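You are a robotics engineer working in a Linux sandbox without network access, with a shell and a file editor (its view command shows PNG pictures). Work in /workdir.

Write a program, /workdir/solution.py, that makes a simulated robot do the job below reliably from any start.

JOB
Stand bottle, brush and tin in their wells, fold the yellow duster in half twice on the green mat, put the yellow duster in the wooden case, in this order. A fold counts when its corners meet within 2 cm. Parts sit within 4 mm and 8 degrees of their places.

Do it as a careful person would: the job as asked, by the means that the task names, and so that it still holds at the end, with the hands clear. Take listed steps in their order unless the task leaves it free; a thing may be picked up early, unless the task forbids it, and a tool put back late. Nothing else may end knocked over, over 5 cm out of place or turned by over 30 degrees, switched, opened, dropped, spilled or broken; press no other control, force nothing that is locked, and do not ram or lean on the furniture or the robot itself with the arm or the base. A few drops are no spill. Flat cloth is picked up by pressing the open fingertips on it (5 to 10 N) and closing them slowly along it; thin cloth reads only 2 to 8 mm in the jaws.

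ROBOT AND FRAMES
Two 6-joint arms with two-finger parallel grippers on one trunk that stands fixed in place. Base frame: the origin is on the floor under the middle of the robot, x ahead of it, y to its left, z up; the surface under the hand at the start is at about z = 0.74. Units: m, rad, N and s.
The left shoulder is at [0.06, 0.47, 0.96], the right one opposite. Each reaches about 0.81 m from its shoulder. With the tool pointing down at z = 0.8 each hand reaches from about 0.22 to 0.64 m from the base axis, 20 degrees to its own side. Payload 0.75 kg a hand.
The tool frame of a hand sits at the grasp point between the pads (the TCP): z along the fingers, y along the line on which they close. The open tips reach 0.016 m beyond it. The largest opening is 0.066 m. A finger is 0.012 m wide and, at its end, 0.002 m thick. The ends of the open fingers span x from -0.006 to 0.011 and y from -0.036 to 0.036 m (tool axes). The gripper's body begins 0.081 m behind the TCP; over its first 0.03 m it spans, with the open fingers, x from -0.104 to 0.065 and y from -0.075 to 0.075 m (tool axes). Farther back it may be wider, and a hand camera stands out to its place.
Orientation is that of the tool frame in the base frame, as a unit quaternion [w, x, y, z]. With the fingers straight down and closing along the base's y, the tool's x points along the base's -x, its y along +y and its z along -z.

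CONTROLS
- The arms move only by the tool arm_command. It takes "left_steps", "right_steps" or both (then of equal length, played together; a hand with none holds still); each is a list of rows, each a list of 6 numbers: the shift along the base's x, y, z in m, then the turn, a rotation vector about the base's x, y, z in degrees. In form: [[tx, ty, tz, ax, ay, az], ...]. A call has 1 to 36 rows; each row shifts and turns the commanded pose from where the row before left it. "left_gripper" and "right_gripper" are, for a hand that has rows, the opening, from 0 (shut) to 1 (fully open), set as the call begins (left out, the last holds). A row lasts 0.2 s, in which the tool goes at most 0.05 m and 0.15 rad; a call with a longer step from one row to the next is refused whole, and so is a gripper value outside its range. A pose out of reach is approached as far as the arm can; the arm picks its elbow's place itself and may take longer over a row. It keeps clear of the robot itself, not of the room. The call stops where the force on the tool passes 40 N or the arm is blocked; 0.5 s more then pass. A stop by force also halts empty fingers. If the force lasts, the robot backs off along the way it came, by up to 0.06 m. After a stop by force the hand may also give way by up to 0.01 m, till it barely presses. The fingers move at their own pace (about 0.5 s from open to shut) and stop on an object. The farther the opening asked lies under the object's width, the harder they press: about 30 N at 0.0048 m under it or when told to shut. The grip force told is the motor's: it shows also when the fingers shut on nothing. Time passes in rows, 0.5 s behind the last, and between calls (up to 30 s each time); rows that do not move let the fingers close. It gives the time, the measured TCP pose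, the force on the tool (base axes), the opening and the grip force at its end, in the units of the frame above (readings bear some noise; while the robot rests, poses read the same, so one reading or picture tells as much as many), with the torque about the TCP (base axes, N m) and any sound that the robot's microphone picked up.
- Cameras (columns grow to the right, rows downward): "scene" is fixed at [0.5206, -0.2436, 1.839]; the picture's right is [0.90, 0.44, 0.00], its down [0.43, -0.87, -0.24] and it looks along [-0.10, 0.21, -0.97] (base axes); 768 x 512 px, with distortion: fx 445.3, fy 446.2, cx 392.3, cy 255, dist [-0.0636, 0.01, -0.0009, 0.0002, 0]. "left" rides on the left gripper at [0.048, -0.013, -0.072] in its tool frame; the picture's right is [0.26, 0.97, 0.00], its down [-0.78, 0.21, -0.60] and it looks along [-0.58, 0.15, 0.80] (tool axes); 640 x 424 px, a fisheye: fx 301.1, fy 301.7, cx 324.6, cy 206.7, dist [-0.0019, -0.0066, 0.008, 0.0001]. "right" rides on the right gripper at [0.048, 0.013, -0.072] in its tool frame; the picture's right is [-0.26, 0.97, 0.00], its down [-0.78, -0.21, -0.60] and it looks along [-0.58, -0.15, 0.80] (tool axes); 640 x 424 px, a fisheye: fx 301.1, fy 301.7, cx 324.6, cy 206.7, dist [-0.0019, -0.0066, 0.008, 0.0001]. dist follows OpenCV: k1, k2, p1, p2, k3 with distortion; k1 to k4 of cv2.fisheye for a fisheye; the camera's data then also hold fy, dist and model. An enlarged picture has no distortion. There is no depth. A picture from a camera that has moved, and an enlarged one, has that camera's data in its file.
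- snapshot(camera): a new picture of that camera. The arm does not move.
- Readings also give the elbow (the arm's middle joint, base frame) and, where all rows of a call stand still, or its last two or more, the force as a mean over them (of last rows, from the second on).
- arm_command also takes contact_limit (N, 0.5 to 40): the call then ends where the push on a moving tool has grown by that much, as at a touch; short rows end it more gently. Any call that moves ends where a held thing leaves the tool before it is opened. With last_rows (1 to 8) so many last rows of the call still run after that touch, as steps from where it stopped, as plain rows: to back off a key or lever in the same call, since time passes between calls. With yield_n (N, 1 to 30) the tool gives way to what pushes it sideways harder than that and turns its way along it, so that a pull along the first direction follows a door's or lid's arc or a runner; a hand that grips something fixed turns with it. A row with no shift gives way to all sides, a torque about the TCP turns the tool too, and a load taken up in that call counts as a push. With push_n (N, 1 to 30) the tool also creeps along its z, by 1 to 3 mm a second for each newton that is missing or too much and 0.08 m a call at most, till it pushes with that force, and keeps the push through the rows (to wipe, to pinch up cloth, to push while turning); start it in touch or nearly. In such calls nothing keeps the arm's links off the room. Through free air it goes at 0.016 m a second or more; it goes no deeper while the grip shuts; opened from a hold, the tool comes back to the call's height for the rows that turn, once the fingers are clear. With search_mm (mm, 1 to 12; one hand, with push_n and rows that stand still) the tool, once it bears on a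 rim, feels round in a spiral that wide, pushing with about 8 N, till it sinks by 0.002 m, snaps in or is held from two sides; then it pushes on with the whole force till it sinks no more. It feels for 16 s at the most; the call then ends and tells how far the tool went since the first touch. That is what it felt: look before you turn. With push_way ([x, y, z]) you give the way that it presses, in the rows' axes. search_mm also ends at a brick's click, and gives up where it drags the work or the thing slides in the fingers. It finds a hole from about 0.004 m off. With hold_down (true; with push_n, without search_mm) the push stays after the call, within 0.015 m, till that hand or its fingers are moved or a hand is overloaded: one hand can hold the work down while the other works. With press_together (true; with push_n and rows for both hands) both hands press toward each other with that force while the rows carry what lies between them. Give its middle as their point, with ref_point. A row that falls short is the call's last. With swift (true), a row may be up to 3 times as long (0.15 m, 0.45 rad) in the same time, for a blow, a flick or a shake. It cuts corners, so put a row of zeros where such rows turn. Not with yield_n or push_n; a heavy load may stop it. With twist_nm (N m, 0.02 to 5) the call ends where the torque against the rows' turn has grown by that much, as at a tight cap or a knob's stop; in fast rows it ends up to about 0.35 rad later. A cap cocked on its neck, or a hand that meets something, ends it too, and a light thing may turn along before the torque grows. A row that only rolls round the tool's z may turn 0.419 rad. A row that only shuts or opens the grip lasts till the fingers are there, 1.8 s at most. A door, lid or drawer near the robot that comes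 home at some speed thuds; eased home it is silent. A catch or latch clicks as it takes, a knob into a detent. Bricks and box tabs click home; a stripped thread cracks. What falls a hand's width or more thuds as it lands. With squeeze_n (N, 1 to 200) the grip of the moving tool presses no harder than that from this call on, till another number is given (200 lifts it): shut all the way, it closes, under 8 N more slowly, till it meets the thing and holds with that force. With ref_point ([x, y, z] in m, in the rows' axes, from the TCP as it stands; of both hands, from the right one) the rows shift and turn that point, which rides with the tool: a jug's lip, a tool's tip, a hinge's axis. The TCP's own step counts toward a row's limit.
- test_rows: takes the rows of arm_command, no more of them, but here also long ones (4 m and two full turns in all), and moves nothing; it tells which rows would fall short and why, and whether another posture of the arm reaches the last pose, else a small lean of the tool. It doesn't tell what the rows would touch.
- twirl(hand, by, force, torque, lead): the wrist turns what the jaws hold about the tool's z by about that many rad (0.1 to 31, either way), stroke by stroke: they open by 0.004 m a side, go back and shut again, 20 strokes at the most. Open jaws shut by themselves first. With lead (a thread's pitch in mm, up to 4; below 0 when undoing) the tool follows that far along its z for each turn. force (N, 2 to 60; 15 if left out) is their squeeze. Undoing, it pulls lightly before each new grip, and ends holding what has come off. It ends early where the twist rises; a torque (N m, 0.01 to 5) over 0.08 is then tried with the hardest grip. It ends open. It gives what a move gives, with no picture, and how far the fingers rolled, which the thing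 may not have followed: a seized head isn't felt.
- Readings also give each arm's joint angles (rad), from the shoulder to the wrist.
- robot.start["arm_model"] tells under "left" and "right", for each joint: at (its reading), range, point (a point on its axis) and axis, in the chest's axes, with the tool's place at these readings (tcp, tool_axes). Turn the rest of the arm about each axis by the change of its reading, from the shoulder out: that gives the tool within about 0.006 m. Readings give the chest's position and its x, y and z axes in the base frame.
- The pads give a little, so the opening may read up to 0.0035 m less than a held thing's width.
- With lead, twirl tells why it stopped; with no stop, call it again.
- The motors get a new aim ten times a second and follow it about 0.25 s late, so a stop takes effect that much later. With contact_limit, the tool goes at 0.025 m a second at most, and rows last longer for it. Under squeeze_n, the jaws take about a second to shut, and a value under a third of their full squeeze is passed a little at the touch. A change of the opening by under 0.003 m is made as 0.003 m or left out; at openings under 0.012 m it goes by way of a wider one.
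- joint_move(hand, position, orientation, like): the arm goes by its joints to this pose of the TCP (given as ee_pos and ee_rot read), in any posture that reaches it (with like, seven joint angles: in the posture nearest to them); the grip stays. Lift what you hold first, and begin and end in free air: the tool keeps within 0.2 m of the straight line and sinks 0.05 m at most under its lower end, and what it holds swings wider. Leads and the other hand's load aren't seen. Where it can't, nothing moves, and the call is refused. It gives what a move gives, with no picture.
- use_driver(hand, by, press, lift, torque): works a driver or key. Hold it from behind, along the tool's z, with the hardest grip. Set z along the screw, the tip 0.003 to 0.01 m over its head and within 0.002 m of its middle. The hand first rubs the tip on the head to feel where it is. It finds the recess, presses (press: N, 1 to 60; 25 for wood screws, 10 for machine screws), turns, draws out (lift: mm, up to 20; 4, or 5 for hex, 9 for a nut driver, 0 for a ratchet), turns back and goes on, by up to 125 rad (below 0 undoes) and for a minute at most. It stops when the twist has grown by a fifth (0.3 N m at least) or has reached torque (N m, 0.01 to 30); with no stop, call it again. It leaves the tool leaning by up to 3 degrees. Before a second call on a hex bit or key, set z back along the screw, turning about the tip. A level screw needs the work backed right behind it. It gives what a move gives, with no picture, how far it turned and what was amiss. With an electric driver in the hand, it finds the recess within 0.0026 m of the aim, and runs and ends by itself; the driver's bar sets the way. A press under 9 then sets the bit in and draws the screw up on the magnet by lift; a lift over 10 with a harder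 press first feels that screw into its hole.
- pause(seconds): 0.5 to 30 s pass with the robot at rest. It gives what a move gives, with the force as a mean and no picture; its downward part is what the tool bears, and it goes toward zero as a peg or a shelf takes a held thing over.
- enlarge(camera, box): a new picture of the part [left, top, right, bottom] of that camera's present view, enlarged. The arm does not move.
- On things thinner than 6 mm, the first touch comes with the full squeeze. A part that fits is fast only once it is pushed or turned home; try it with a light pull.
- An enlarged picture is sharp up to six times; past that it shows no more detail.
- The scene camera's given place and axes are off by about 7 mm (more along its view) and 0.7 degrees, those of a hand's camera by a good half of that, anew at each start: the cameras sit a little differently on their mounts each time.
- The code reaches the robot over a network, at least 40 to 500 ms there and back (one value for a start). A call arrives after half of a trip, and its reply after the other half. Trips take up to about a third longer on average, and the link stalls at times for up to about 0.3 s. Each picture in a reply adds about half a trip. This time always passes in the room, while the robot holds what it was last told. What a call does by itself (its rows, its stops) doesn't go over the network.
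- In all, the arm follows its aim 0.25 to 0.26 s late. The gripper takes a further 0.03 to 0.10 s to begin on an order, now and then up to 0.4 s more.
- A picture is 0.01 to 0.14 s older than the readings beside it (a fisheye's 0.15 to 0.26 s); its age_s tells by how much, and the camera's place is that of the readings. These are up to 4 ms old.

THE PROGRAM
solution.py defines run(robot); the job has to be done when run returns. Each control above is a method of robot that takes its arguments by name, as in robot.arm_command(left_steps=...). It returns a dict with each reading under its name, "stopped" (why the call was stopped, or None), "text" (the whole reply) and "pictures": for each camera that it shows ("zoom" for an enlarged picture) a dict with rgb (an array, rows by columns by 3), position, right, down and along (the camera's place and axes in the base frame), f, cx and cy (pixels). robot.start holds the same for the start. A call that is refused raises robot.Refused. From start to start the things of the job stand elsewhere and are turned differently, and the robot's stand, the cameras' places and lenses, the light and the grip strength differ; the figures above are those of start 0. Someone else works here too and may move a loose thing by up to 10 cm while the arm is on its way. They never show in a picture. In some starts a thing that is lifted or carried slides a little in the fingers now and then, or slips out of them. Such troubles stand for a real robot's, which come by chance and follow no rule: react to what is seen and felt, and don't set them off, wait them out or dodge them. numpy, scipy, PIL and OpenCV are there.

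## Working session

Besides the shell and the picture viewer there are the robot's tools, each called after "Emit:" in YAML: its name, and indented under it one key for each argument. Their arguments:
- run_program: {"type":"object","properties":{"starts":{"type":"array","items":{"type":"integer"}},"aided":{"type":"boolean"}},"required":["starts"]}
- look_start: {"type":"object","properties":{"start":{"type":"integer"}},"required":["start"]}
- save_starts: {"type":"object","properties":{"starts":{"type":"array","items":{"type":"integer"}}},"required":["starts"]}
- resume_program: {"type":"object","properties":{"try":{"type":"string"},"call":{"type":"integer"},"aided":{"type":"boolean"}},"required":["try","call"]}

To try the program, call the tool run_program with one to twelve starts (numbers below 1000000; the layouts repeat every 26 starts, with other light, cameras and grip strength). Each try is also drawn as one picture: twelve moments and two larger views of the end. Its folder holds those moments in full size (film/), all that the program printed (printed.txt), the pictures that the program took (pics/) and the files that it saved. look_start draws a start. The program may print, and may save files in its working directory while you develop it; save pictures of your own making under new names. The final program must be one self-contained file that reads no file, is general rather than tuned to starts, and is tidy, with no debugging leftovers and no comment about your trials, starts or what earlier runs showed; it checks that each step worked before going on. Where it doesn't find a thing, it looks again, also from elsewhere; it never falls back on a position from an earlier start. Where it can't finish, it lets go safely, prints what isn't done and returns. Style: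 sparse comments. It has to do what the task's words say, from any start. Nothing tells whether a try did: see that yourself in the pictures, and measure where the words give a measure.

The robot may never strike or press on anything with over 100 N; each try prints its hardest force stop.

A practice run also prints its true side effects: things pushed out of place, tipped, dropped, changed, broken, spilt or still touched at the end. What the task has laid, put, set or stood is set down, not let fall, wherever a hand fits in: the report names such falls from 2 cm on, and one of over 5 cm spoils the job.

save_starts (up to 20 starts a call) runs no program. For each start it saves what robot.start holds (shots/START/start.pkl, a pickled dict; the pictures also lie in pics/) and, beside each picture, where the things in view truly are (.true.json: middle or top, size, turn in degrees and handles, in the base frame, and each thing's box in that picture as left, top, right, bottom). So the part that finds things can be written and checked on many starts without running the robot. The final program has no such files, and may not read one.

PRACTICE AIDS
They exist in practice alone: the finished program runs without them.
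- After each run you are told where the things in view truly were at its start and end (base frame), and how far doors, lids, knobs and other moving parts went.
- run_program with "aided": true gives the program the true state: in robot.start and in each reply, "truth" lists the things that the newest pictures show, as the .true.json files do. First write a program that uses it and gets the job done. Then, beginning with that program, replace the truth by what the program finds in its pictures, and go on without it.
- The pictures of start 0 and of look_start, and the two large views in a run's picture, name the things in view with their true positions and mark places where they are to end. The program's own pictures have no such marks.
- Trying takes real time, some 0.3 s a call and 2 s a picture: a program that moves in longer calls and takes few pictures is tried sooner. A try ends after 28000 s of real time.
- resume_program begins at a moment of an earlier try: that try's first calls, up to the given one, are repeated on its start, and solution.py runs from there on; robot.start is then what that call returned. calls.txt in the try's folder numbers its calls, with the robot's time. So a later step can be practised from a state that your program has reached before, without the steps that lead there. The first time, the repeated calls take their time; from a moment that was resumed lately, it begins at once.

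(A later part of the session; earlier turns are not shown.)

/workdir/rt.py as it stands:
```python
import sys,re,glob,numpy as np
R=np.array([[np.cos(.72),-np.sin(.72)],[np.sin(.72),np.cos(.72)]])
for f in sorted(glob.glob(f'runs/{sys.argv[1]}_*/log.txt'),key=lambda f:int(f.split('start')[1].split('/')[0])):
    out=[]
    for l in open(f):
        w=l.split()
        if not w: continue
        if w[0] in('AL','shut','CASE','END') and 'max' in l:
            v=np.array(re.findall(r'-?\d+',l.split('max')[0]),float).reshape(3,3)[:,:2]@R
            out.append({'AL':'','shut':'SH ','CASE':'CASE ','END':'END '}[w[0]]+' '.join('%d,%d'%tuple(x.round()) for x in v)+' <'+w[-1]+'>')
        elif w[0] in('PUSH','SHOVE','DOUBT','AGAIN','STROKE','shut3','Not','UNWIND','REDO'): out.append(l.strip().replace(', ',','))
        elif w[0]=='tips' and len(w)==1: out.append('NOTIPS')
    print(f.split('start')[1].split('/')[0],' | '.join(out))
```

Emit:
run_program:
  starts: [0,2,5,7,13,14,18,24,28,36,39,48]
  aided: true

```text
start 0: the program ran to its end; ended at 310 s after 165 calls; force stops 0; side effects: none; picture: runs/135_start0/film.png
truly, at the start (base frame, m): fluid bottle middle [0.514, 0.292, 0.782], turned -84.0 degrees; record brush middle [0.303, 0.301, 0.759], turned 68.0 degrees; putty tin middle [0.591, 0.306, 0.757], turned -131.0 degrees; yellow duster middle [0.525, -0.204, 0.74], its own corners [[0.407, -0.043, 0.741], [0.382, -0.331, 0.741], [0.634, -0.359, 0.741], [0.659, -0.071, 0.743]], 100% lying open; green mat top [0.435, -0.03, 0.74], turned 90.0 degrees; wooden case top [0.496, 0.11, 0.745], turned -90.0 degrees; wooden case middle [0.525, 0.11, 0.755], turned -90.0 degrees
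truly, at the end (base frame, m): fluid bottle middle [0.465, 0.648, 0.782], turned 44.0 degrees; record brush middle [0.239, 0.383, 0.759], turned 125.0 degrees; putty tin middle [0.568, 0.532, 0.757], turned 91.0 degrees; yellow duster middle [0.34, 0.537, 0.751], its own corners [[0.4, 0.468, 0.751], [0.392, 0.469, 0.753], [0.388, 0.472, 0.753], [0.4, 0.467, 0.746]], 26% lying open; green mat top [0.435, -0.03, 0.74], turned 90.0 degrees; wooden case top [0.354, 0.529, 0.745], turned -91.0 degrees; wooden case middle [0.383, 0.529, 0.755], turned -91.0 degrees; switch spacer middle [0.475, -0.668, 0.807], turned -90.0 degrees; switch spacer middle [0.475, -0.732, 0.807], turned -90.0 degrees; green wafer middle [0.475, -0.7, 0.795], turned -90.0 degrees; switch spacer middle [0.475, -0.668, 0.783], turned -90.0 degrees; selector base middle [0.475, -0.7, 0.8], turned -90.0 degrees; scrap tray middle [0.49, -0.5, 0.752], turned -90.0 degrees; new wafer middle [0.45, -0.895, 0.765], turned -90.0 degrees

start 2: the program ran to its end; ended at 323 s after 190 calls; force stops 1, the hardest at 40 N; side effects: none; picture: runs/135_start2/film.png
truly, at the start (base frame, m): fluid bottle middle [0.62, 0.411, 0.782], turned -1.0 degrees; record brush middle [0.516, 0.405, 0.759], turned -2.0 degrees; putty tin middle [0.314, 0.382, 0.757], turned -145.0 degrees; yellow duster middle [0.555, -0.097, 0.74], its own corners [[0.384, 0.004, 0.741], [0.474, -0.271, 0.741], [0.717, -0.196, 0.741], [0.627, 0.078, 0.743]], 100% lying open; green mat top [0.435, 0.07, 0.74], turned 90.0 degrees; wooden case top [0.496, 0.21, 0.745], turned -90.0 degrees
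truly, at the end (base frame, m): fluid bottle middle [0.621, 0.437, 0.782], turned -39.0 degrees; record brush middle [0.422, 0.642, 0.759], turned 0.0 degrees; putty tin middle [0.245, 0.417, 0.757], turned -41.0 degrees; yellow duster middle [0.348, 0.535, 0.751], its own corners [[0.403, 0.462, 0.748], [0.398, 0.461, 0.754], [0.408, 0.471, 0.753], [0.396, 0.46, 0.746]], 27% lying open; green mat top [0.435, 0.07, 0.74], turned 90.0 degrees; wooden case top [0.366, 0.522, 0.745], turned -90.0 degrees; wooden case middle [0.395, 0.522, 0.755], turned -90.0 degrees; switch spacer middle [0.475, -0.632, 0.807], turned -90.0 degrees; green wafer middle [0.475, -0.6, 0.795], turned -90.0 degrees; switch spacer middle [0.475, -0.568, 0.807], turned -90.0 degrees; switch spacer middle [0.475, -0.632, 0.783], turned -90.0 degrees; switch spacer middle [0.475, -0.568, 0.783], turned -90.0 degrees; selector base middle [0.475, -0.6, 0.8], turned -90.0 degrees; new wafer middle [0.45, -0.795, 0.765], turned -90.0 degrees; scale plate middle [0.545, -0.795, 0.764], turned -90.0 degrees; parking board middle [0.55, -0.795, 0.751], turned -90.0 degrees

start 5: the program ran to its end; ended at 316 s after 162 calls; force stops 0; side effects: none; picture: runs/135_start5/film.png
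truly, at the start (base frame, m): fluid bottle middle [0.699, 0.239, 0.782], turned 128.0 degrees; record brush middle [0.219, 0.2, 0.759], turned -72.0 degrees; putty tin middle [0.565, 0.284, 0.757], turned -22.0 degrees; yellow duster middle [0.568, -0.205, 0.74], its own corners [[0.402, -0.096, 0.741], [0.479, -0.374, 0.741], [0.725, -0.312, 0.741], [0.648, -0.034, 0.743]], 100% lying open; green mat top [0.435, -0.03, 0.74], turned 90.0 degrees; wooden case top [0.496, 0.11, 0.745], turned -90.0 degrees; wooden case middle [0.525, 0.11, 0.755], turned -90.0 degrees
truly, at the end (base frame, m): fluid bottle middle [0.699, 0.239, 0.782], turned 128.0 degrees; record brush middle [0.219, 0.2, 0.759], turned -72.0 degrees; putty tin middle [0.52, 0.643, 0.757], turned 170.0 degrees; yellow duster middle [0.353, 0.534, 0.749], its own corners [[0.399, 0.457, 0.753], [0.398, 0.457, 0.753], [0.402, 0.462, 0.753], [0.398, 0.456, 0.746]], 26% lying open; green mat top [0.435, -0.03, 0.74], turned 90.0 degrees; wooden case top [0.373, 0.52, 0.745], turned -91.0 degrees; wooden case middle [0.402, 0.52, 0.755], turned -91.0 degrees; switch spacer middle [0.475, -0.668, 0.807], turned -90.0 degrees; switch spacer middle [0.475, -0.732, 0.807], turned -90.0 degrees; green wafer middle [0.475, -0.7, 0.795], turned -90.0 degrees; switch spacer middle [0.475, -0.668, 0.783], turned -90.0 degrees; selector base middle [0.475, -0.7, 0.8], turned -90.0 degrees; new wafer middle [0.45, -0.895, 0.765], turned -90.0 degrees; scrap tray middle [0.49, -0.5, 0.752], turned -90.0 degrees; scale plate middle [0.545, -0.895, 0.764], turned -90.0 degrees

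start 7: the program ran to its end; ended at 325 s after 188 calls; force stops 2, the hardest at 40 N; side effects: none; picture: runs/135_start7/film.png
truly, at the start (base frame, m): fluid bottle middle [0.598, 0.258, 0.782], turned -57.0 degrees; record brush middle [0.428, 0.308, 0.759], turned -35.0 degrees; putty tin middle [0.57, 0.319, 0.757], turned -83.0 degrees; yellow duster middle [0.516, -0.206, 0.74], its own corners [[0.422, -0.03, 0.741], [0.356, -0.311, 0.741], [0.602, -0.375, 0.741], [0.668, -0.093, 0.743]], 100% lying open; green mat top [0.435, -0.03, 0.74], turned 90.0 degrees; wooden case top [0.496, 0.11, 0.745], turned -90.0 degrees; wooden case middle [0.525, 0.11, 0.755], turned -90.0 degrees
truly, at the end (base frame, m): fluid bottle middle [0.583, 0.488, 0.782], turned 90.0 degrees; record brush middle [0.319, 0.646, 0.759], turned -2.0 degrees; putty tin middle [0.522, 0.645, 0.757], turned 134.0 degrees; yellow duster middle [0.349, 0.532, 0.75], its own corners [[0.402, 0.453, 0.75], [0.401, 0.456, 0.756], [0.41, 0.479, 0.757], [0.393, 0.453, 0.746]], 26% lying open; green mat top [0.435, -0.03, 0.74], turned 90.0 degrees; wooden case top [0.364, 0.524, 0.745], turned -92.0 degrees; wooden case middle [0.393, 0.524, 0.755], turned -92.0 degrees; switch spacer middle [0.475, -0.668, 0.807], turned -90.0 degrees; switch spacer middle [0.475, -0.732, 0.807], turned -90.0 degrees; green wafer middle [0.475, -0.7, 0.795], turned -90.0 degrees; switch spacer middle [0.475, -0.668, 0.783], turned -90.0 degrees; selector base middle [0.475, -0.7, 0.8], turned -90.0 degrees; scrap tray middle [0.49, -0.5, 0.752], turned -90.0 degrees; new wafer middle [0.45, -0.895, 0.765], turned -90.0 degrees

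start 13: the program ran to its end; ended at 393 s after 178 calls; force stops 0; side effects: none; picture: runs/135_start13/film.png
truly, at the start (base frame, m): fluid bottle middle [0.661, 0.303, 0.782], turned -94.0 degrees; record brush middle [0.467, 0.367, 0.759], turned -27.0 degrees; putty tin middle [0.346, 0.286, 0.757], turned -169.0 degrees; yellow duster middle [0.499, -0.167, 0.74], its own corners [[0.367, -0.018, 0.741], [0.369, -0.307, 0.741], [0.622, -0.31, 0.741], [0.62, -0.021, 0.743]], 100% lying open; green mat top [0.435, 0.02, 0.74], turned 90.0 degrees; wooden case top [0.496, 0.16, 0.745], turned -90.0 degrees; wooden case middle [0.525, 0.16, 0.755], turned -90.0 degrees
truly, at the end (base frame, m): fluid bottle middle [0.661, 0.303, 0.782], turned -94.0 degrees; record brush middle [0.384, 0.66, 0.759], turned -22.0 degrees; putty tin middle [0.272, 0.339, 0.757], turned -37.0 degrees; yellow duster middle [0.353, 0.527, 0.749], its own corners [[0.394, 0.45, 0.747], [0.396, 0.452, 0.75], [0.408, 0.454, 0.75], [0.398, 0.449, 0.746]], 27% lying open; green mat top [0.435, 0.02, 0.74], turned 90.0 degrees; wooden case top [0.371, 0.517, 0.745], turned -91.0 degrees; wooden case middle [0.4, 0.516, 0.755], turned -91.0 degrees; switch spacer middle [0.475, -0.682, 0.807], turned -90.0 degrees; switch spacer middle [0.475, -0.618, 0.807], turned -90.0 degrees; green wafer middle [0.475, -0.65, 0.795], turned -90.0 degrees; switch spacer middle [0.475, -0.618, 0.783], turned -90.0 degrees; selector base middle [0.475, -0.65, 0.8], turned -90.0 degrees; new wafer middle [0.45, -0.845, 0.765], turned -90.0 degrees; scrap tray middle [0.49, -0.45, 0.752], turned -90.0 degrees; scale plate middle [0.545, -0.845, 0.764], turned -90.0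 degrees; parking board middle [0.55, -0.845, 0.751], turned -90.0 degrees

start 14: the program ran to its end; ended at 359 s after 192 calls; force stops 2, the hardest at 40 N; side effects: none; picture: runs/135_start14/film.png
truly, at the start (base frame, m): fluid bottle middle [0.555, 0.272, 0.782], turned -86.0 degrees; record brush middle [0.319, 0.129, 0.759], turned -114.0 degrees; putty tin middle [0.406, 0.213, 0.757], turned -65.0 degrees; yellow duster middle [0.464, -0.269, 0.74], its own corners [[0.341, -0.111, 0.741], [0.325, -0.4, 0.741], [0.578, -0.42, 0.741], [0.594, -0.132, 0.743]], 100% lying open; green mat top [0.435, -0.08, 0.74], turned 90.0 degrees; wooden case top [0.496, 0.06, 0.745], turned -90.0 degrees; wooden case middle [0.525, 0.06, 0.755], turned -90.0 degrees
truly, at the end (base frame, m): fluid bottle middle [0.517, 0.637, 0.782], turned 90.0 degrees; record brush middle [0.293, 0.147, 0.759], turned -87.0 degrees; putty tin middle [0.348, 0.651, 0.757], turned 153.0 degrees; yellow duster middle [0.365, 0.526, 0.75], its own corners [[0.419, 0.455, 0.751], [0.428, 0.465, 0.752], [0.432, 0.469, 0.753], [0.417, 0.457, 0.746]], 26% lying open; green mat top [0.435, -0.08, 0.74], turned 90.0 degrees; wooden case top [0.375, 0.52, 0.745], turned -92.0 degrees; wooden case middle [0.404, 0.519, 0.755], turned -92.0 degrees; switch spacer middle [0.475, -0.718, 0.807], turned -90.0 degrees; green wafer middle [0.475, -0.75, 0.795], turned -90.0 degrees; switch spacer middle [0.475, -0.718, 0.783], turned -90.0 degrees; switch spacer middle [0.475, -0.782, 0.807], turned -90.0 degrees; selector base middle [0.475, -0.75, 0.8], turned -90.0 degrees; scrap tray middle [0.49, -0.55, 0.752], turned -90.0 degrees; new wafer middle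 [0.45, -0.945, 0.765], turned -90.0 degrees

start 18: the program ran to its end; ended at 322 s after 188 calls; force stops 1, the hardest at 40 N; side effects: none; picture: runs/135_start18/film.png
truly, at the start (base frame, m): fluid bottle middle [0.676, 0.212, 0.782], turned 67.0 degrees; record brush middle [0.582, 0.241, 0.759], turned 87.0 degrees; putty tin middle [0.292, 0.098, 0.757], turned -62.0 degrees; yellow duster middle [0.486, -0.209, 0.74], its own corners [[0.345, -0.069, 0.741], [0.365, -0.357, 0.741], [0.618, -0.346, 0.741], [0.598, -0.057, 0.743]], 100% lying open; green mat top [0.435, -0.08, 0.74], turned 90.0 degrees; wooden case top [0.496, 0.06, 0.745], turned -90.0 degrees; wooden case middle [0.525, 0.06, 0.755], turned -90.0 degrees
truly, at the end (base frame, m): fluid bottle middle [0.676, 0.212, 0.782], turned 67.0 degrees; record brush middle [0.48, 0.656, 0.759], turned 88.0 degrees; putty tin middle [0.292, 0.098, 0.757], turned -62.0 degrees; yellow duster middle [0.368, 0.521, 0.751], its own corners [[0.427, 0.452, 0.75], [0.426, 0.454, 0.753], [0.428, 0.459, 0.754], [0.422, 0.45, 0.746]], 27% lying open; green mat top [0.435, -0.08, 0.74], turned 90.0 degrees; wooden case top [0.377, 0.514, 0.745], turned -92.0 degrees; wooden case middle [0.406, 0.513, 0.755], turned -92.0 degrees; switch spacer middle [0.475, -0.718, 0.807], turned -90.0 degrees; green wafer middle [0.475, -0.75, 0.795], turned -90.0 degrees; switch spacer middle [0.475, -0.718, 0.783], turned -90.0 degrees; switch spacer middle [0.475, -0.782, 0.807], turned -90.0 degrees; selector base middle [0.475, -0.75, 0.8], turned -90.0 degrees; scrap tray middle [0.49, -0.55, 0.752], turned -90.0 degrees; new wafer middle [0.45, -0.945, 0.765], turned -90.0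 degrees

start 24: the program ran to its end; ended at 315 s after 154 calls; force stops 1, the hardest at 40 N; side effects: none; picture: runs/135_start24/film.png
truly, at the start (base frame, m): fluid bottle middle [0.459, 0.168, 0.782], turned -23.0 degrees; record brush middle [0.287, 0.098, 0.759], turned 39.0 degrees; putty tin middle [0.569, 0.225, 0.757], turned 11.0 degrees; yellow duster middle [0.531, -0.314, 0.74], its own corners [[0.424, -0.145, 0.741], [0.379, -0.431, 0.741], [0.629, -0.476, 0.741], [0.674, -0.19, 0.743]], 100% lying open; green mat top [0.435, -0.13, 0.74], turned 90.0 degrees; wooden case top [0.496, 0.01, 0.745], turned -90.0 degrees; wooden case middle [0.525, 0.01, 0.755], turned -90.0 degrees
truly, at the end (base frame, m): fluid bottle middle [0.337, 0.643, 0.782], turned -12.0 degrees; record brush middle [0.278, 0.109, 0.759], turned 59.0 degrees; putty tin middle [0.53, 0.64, 0.757], turned -171.0 degrees; yellow duster middle [0.35, 0.522, 0.749], its own corners [[0.405, 0.451, 0.75], [0.407, 0.452, 0.753], [0.414, 0.463, 0.752], [0.404, 0.452, 0.746]], 26% lying open; green mat top [0.435, -0.13, 0.74], turned 90.0 degrees; wooden case top [0.36, 0.522, 0.745], turned -92.0 degrees; wooden case middle [0.389, 0.521, 0.755], turned -92.0 degrees; switch spacer middle [0.475, -0.768, 0.807], turned -90.0 degrees; switch spacer middle [0.475, -0.768, 0.783], turned -90.0 degrees; green wafer middle [0.475, -0.8, 0.795], turned -90.0 degrees; switch spacer middle [0.475, -0.832, 0.807], turned -90.0 degrees; scrap tray middle [0.49, -0.6, 0.752], turned -90.0 degrees; selector base middle [0.475, -0.8, 0.8], turned -90.0 degrees

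start 28: the program ran to its end; ended at 259 s after 157 calls; force stops 2, the hardest at 40 N; side effects: none; picture: runs/135_start28/film.png
truly, at the start (base frame, m): fluid bottle middle [0.62, 0.411, 0.782], turned -1.0 degrees; record brush middle [0.516, 0.405, 0.759], turned -2.0 degrees; putty tin middle [0.314, 0.382, 0.757], turned -145.0 degrees; yellow duster middle [0.555, -0.097, 0.74], its own corners [[0.384, 0.004, 0.741], [0.474, -0.27, 0.741], [0.717, -0.196, 0.741], [0.627, 0.078, 0.743]], 100% lying open; green mat top [0.435, 0.07, 0.74], turned 90.0 degrees; wooden case top [0.496, 0.21, 0.745], turned -90.0 degrees; wooden case middle [0.525, 0.21, 0.755], turned -90.0 degrees
truly, at the end (base frame, m): fluid bottle middle [0.618, 0.447, 0.782], turned -48.0 degrees; record brush middle [0.418, 0.642, 0.759], turned 0.0 degrees; putty tin middle [0.247, 0.418, 0.757], turned -34.0 degrees; yellow duster middle [0.358, 0.526, 0.75], its own corners [[0.417, 0.45, 0.746], [0.414, 0.453, 0.759], [0.419, 0.473, 0.758], [0.407, 0.453, 0.746]], 26% lying open; green mat top [0.435, 0.07, 0.74], turned 90.0 degrees; wooden case top [0.367, 0.521, 0.745], turned -90.0 degrees; wooden case middle [0.396, 0.522, 0.755], turned -90.0 degrees; switch spacer middle [0.475, -0.632, 0.807], turned -90.0 degrees; green wafer middle [0.475, -0.6, 0.795], turned -90.0 degrees; switch spacer middle [0.475, -0.568, 0.807], turned -90.0 degrees; switch spacer middle [0.475, -0.632, 0.783], turned -90.0 degrees; switch spacer middle [0.475, -0.568, 0.783], turned -90.0 degrees; selector base middle [0.475, -0.6, 0.8], turned -90.0 degrees; new wafer middle [0.45, -0.795, 0.765], turned -90.0 degrees; scale plate middle [0.545, -0.795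, 0.764], turned -90.0 degrees; parking board middle [0.55, -0.795, 0.751], turned -90.0 degrees

start 36: the program ran to its end; ended at 367 s after 190 calls; force stops 1, the hardest at 40 N; side effects: none; picture: runs/135_start36/film.png
truly, at the start (base frame, m): fluid bottle middle [0.644, 0.43, 0.782], turned 54.0 degrees; record brush middle [0.479, 0.422, 0.759], turned 15.0 degrees; putty tin middle [0.575, 0.385, 0.757], turned -39.0 degrees; yellow duster middle [0.55, -0.104, 0.74], its own corners [[0.44, 0.063, 0.741], [0.401, -0.224, 0.741], [0.651, -0.264, 0.741], [0.691, 0.022, 0.743]], 100% lying open; green mat top [0.435, 0.07, 0.74], turned 90.0 degrees; wooden case top [0.496, 0.21, 0.745], turned -90.0 degrees; wooden case middle [0.525, 0.21, 0.755], turned -90.0 degrees
truly, at the end (base frame, m): fluid bottle middle [0.644, 0.43, 0.782], turned 54.0 degrees; record brush middle [0.403, 0.649, 0.759], turned -21.0 degrees; putty tin middle [0.535, 0.635, 0.757], turned 160.0 degrees; yellow duster middle [0.361, 0.533, 0.749], its own corners [[0.42, 0.456, 0.754], [0.408, 0.469, 0.754], [0.411, 0.471, 0.753], [0.407, 0.449, 0.746]], 27% lying open; green mat top [0.435, 0.07, 0.74], turned 90.0 degrees; wooden case top [0.374, 0.514, 0.745], turned -92.0 degrees; wooden case middle [0.403, 0.513, 0.755], turned -92.0 degrees; new wafer middle [0.45, -0.795, 0.765], turned -90.0 degrees; selector base middle [0.475, -0.6, 0.8], turned -90.0 degrees; scale plate middle [0.545, -0.795, 0.764], turned -90.0 degrees; parking board middle [0.55, -0.795, 0.751], turned -90.0 degrees

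start 39: the program ran to its end; ended at 267 s after 162 calls; force stops 0; side effects: none; picture: runs/135_start39/film.png
truly, at the start (base frame, m): fluid bottle middle [0.661, 0.303, 0.782], turned -94.0 degrees; record brush middle [0.467, 0.367, 0.759], turned -27.0 degrees; putty tin middle [0.346, 0.286, 0.757], turned -169.0 degrees; yellow duster middle [0.499, -0.167, 0.74], its own corners [[0.367, -0.018, 0.741], [0.369, -0.307, 0.741], [0.622, -0.31, 0.741], [0.62, -0.021, 0.743]], 100% lying open; green mat top [0.435, 0.02, 0.74], turned 90.0 degrees; wooden case top [0.496, 0.16, 0.745], turned -90.0 degrees; wooden case middle [0.525, 0.16, 0.755], turned -90.0 degrees
truly, at the end (base frame, m): fluid bottle middle [0.661, 0.303, 0.782], turned -94.0 degrees; record brush middle [0.385, 0.661, 0.759], turned -22.0 degrees; putty tin middle [0.267, 0.37, 0.757], turned -8.0 degrees; yellow duster middle [0.356, 0.532, 0.749], its own corners [[0.408, 0.459, 0.747], [0.397, 0.459, 0.749], [0.405, 0.458, 0.753], [0.403, 0.451, 0.746]], 26% lying open; green mat top [0.435, 0.02, 0.74], turned 90.0 degrees; wooden case top [0.373, 0.517, 0.745], turned -91.0 degrees; wooden case middle [0.402, 0.516, 0.755], turned -91.0 degrees; switch spacer middle [0.475, -0.682, 0.807], turned -90.0 degrees; switch spacer middle [0.475, -0.618, 0.807], turned -90.0 degrees; green wafer middle [0.475, -0.65, 0.795], turned -90.0 degrees; switch spacer middle [0.475, -0.618, 0.783], turned -90.0 degrees; selector base middle [0.475, -0.65, 0.8], turned -90.0 degrees; new wafer middle [0.45, -0.845, 0.765], turned -90.0 degrees; scrap tray middle [0.49, -0.45, 0.752], turned -90.0 degrees; scale plate middle [0.545, -0.845, 0.764], turned -90.0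 degrees; parking board middle [0.55, -0.845, 0.751], turned -90.0 degrees

start 48: the program ran to its end; ended at 277 s after 173 calls; force stops 1, the hardest at 40 N; side effects: none; picture: runs/135_start48/film.png
truly, at the start (base frame, m): fluid bottle middle [0.701, 0.239, 0.782], turned -169.0 degrees; record brush middle [0.372, 0.361, 0.759], turned 133.0 degrees; putty tin middle [0.455, 0.34, 0.757], turned 44.0 degrees; yellow duster middle [0.549, -0.145, 0.74], its own corners [[0.435, 0.018, 0.741], [0.403, -0.27, 0.741], [0.655, -0.303, 0.741], [0.686, -0.015, 0.743]], 100% lying open; green mat top [0.435, 0.02, 0.74], turned 90.0 degrees; wooden case top [0.496, 0.16, 0.745], turned -90.0 degrees; wooden case middle [0.525, 0.16, 0.755], turned -90.0 degrees
truly, at the end (base frame, m): fluid bottle middle [0.701, 0.239, 0.782], turned -169.0 degrees; record brush middle [0.254, 0.598, 0.759], turned -104.0 degrees; putty tin middle [0.405, 0.64, 0.757], turned -100.0 degrees; yellow duster middle [0.358, 0.529, 0.748], its own corners [[0.407, 0.45, 0.747], [0.404, 0.45, 0.753], [0.405, 0.458, 0.754], [0.4, 0.449, 0.746]], 26% lying open; green mat top [0.435, 0.02, 0.74], turned 90.0 degrees; wooden case top [0.375, 0.516, 0.745], turned -91.0 degrees; wooden case middle [0.404, 0.515, 0.755], turned -91.0 degrees; switch spacer middle [0.475, -0.682, 0.807], turned -90.0 degrees; green wafer middle [0.475, -0.65, 0.795], turned -90.0 degrees; selector base middle [0.475, -0.65, 0.8], turned -90.0 degrees; new wafer middle [0.45, -0.845, 0.765], turned -90.0 degrees; scrap tray middle [0.49, -0.45, 0.752], turned -90.0 degrees; scale plate middle [0.545, -0.845, 0.764], turned -90.0 degrees; parking board middle [0.55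, -0.845, 0.751], turned -90.0 degrees; burnt wafer middle [0.61, -0.66, 0.743], turned -98.0 degrees
```

```bash
cd /workdir && python3 rt.py 135 | cut -c1-220 | head -150
```

```text
0 -1,-3 -1,-14 -3,-16 <16/16> | SHOVE hem 18 | -1,-3 -3,-12 -5,-14 <15/16> | SHOVE hem 17 | -1,-3 -4,-12 -5,-14 <15/16> | SHOVE hem 17 | -1,-2 -3,-12 -6,-13 <14/15> | SHOVE hem 15 | shut3 2.9 | SH -1,-2 -5,-9 -9,-10 <13/
2 -1,10 6,-5 3,-6 <16/17> | SHOVE open 8 | -1,10 7,-6 4,-6 <16/17> | SHOVE open 8 | -1,10 7,-6 4,-6 <16/17> | PUSH [17,-10] | 3,7 9,-11 7,-14 <22/23> | SHOVE hem 20 | shut3 2.9 | SH 3,7 5,-6 1,-2 <12/13> | 3,5 0,1 -2,15 
5 0,-5 -1,-14 -2,-7 <14/14> | SHOVE hem 13 | 0,-4 -1,-12 -2,-7 <13/14> | SHOVE hem 13 | -1,-3 -4,-10 -5,-5 <11/12> | PUSH [11,8] | -1,-3 -3,-8 -4,-3 <9/10> | SHOVE open 10 | shut3 2.4 | SH 0,-6 -3,-11 -2,-6 <11/12> | 0,1
7 0,4 -3,-12 -11,-19 <26/26> | PUSH [9,18] | 2,9 -2,1 -9,-7 <19/20> | SHOVE open 17 | 2,7 -1,-1 -8,-9 <19/21> | PUSH [11,1] | 2,7 -1,-1 -7,-6 <17/17> | SHOVE open 17 | shut3 2.4 | SH 5,5 2,-1 -11,9 <16/17> | 5,10 3,12 -1
13 -1,-1 6,-1 9,10 <14/15> | SHOVE open 7 | -1,-1 6,-1 9,8 <13/14> | SHOVE open 7 | -1,-1 6,-1 7,8 <13/13> | SHOVE open 7 | -1,-1 6,-1 7,8 <13/13> | shut3 2.9 | SH -1,-3 4,-2 6,7 <12/13> | -4,0 -4,3 1,11 <13/13> | SHOVE 
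14 2,-11 6,2 7,0 <13/13> | SHOVE hem 11 | 2,-10 5,3 6,2 <13/13> | SHOVE hem 10 | 1,-8 2,6 3,4 <13/13> | SHOVE hem 9 | 1,-8 2,6 3,4 <13/13> | SHOVE hem 9 | shut3 2.1 | SH 3,-10 1,3 3,3 <14/14> | 1,0 2,14 0,20 <20/21> | SH
18 -4,1 2,-13 -3,-12 <16/16> | SHOVE hem 14 | -4,1 -2,-10 -7,-8 <11/12> | PUSH [12,13] | -2,5 0,-3 -3,0 <8/9> | SHOVE open 11 | -1,5 2,-3 -1,1 <8/9> | SHOVE open 11 | shut3 3.0 | SH -2,3 -3,-3 -4,-2 <6/9> | 2,5 0,6 -2,10
24 -2,-1 1,-3 -2,-8 <8/9> | shut3 2.2 | SH -1,0 1,-3 -3,-3 <4/6> | 1,0 2,2 -2,14 <14/15> | SHOVE open 13 | 1,0 2,2 -2,15 <15/16> | SHOVE open 14 | 1,0 2,2 -2,15 <15/16>
28 6,8 7,-7 -5,-14 <25/26> | PUSH [10,17] | 5,9 9,-1 -4,0 <12/19> | SHOVE open 17 | 7,9 8,0 -3,0 <13/20> | SHOVE open 21 | 8,8 7,-1 -4,0 <15/19> | shut3 2.2 | SH 7,8 5,1 -7,5 <14/17> | 9,6 5,5 -7,22 <23/26>
36 1,10 -8,-13 -9,-11 <25/26> | PUSH [12,16] | 2,13 -5,-5 -6,-1 <19/19> | SHOVE open 23 | 1,11 -7,-8 -8,-3 <21/21> | SHOVE open 23 | 2,9 -6,-10 -7,-5 <20/20> | SHOVE open 22 | shut3 4.7 | SH 4,9 -11,-2 -13,3 <18/18> | 5,
39 -3,7 -4,-11 -5,-13 <19/20> | SHOVE hem 13 | -3,10 -9,-6 -9,-9 <19/21> | PUSH [19,6] | -3,9 -5,-6 -4,-8 <17/18> | SHOVE open 12 | -1,8 -3,-5 -3,-8 <17/18> | SHOVE open 12 | shut3 5.0 | SH 0,4 -4,-10 -4,-10 <14/16> | -3
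48 3,4 8,-8 -1,-7 <13/15> | SHOVE hem 8 | 3,4 8,-8 -1,-7 <13/15> | SHOVE hem 8 | 3,4 8,-8 -1,-7 <13/15> | SHOVE hem 8 | 3,4 8,-8 -1,-7 <13/15> | SHOVE hem 7 | shut3 8.5 | SH 5,2 8,-9 -2,-4 <12/15> | 4,6 2,4 -3,10 <10/13>
```

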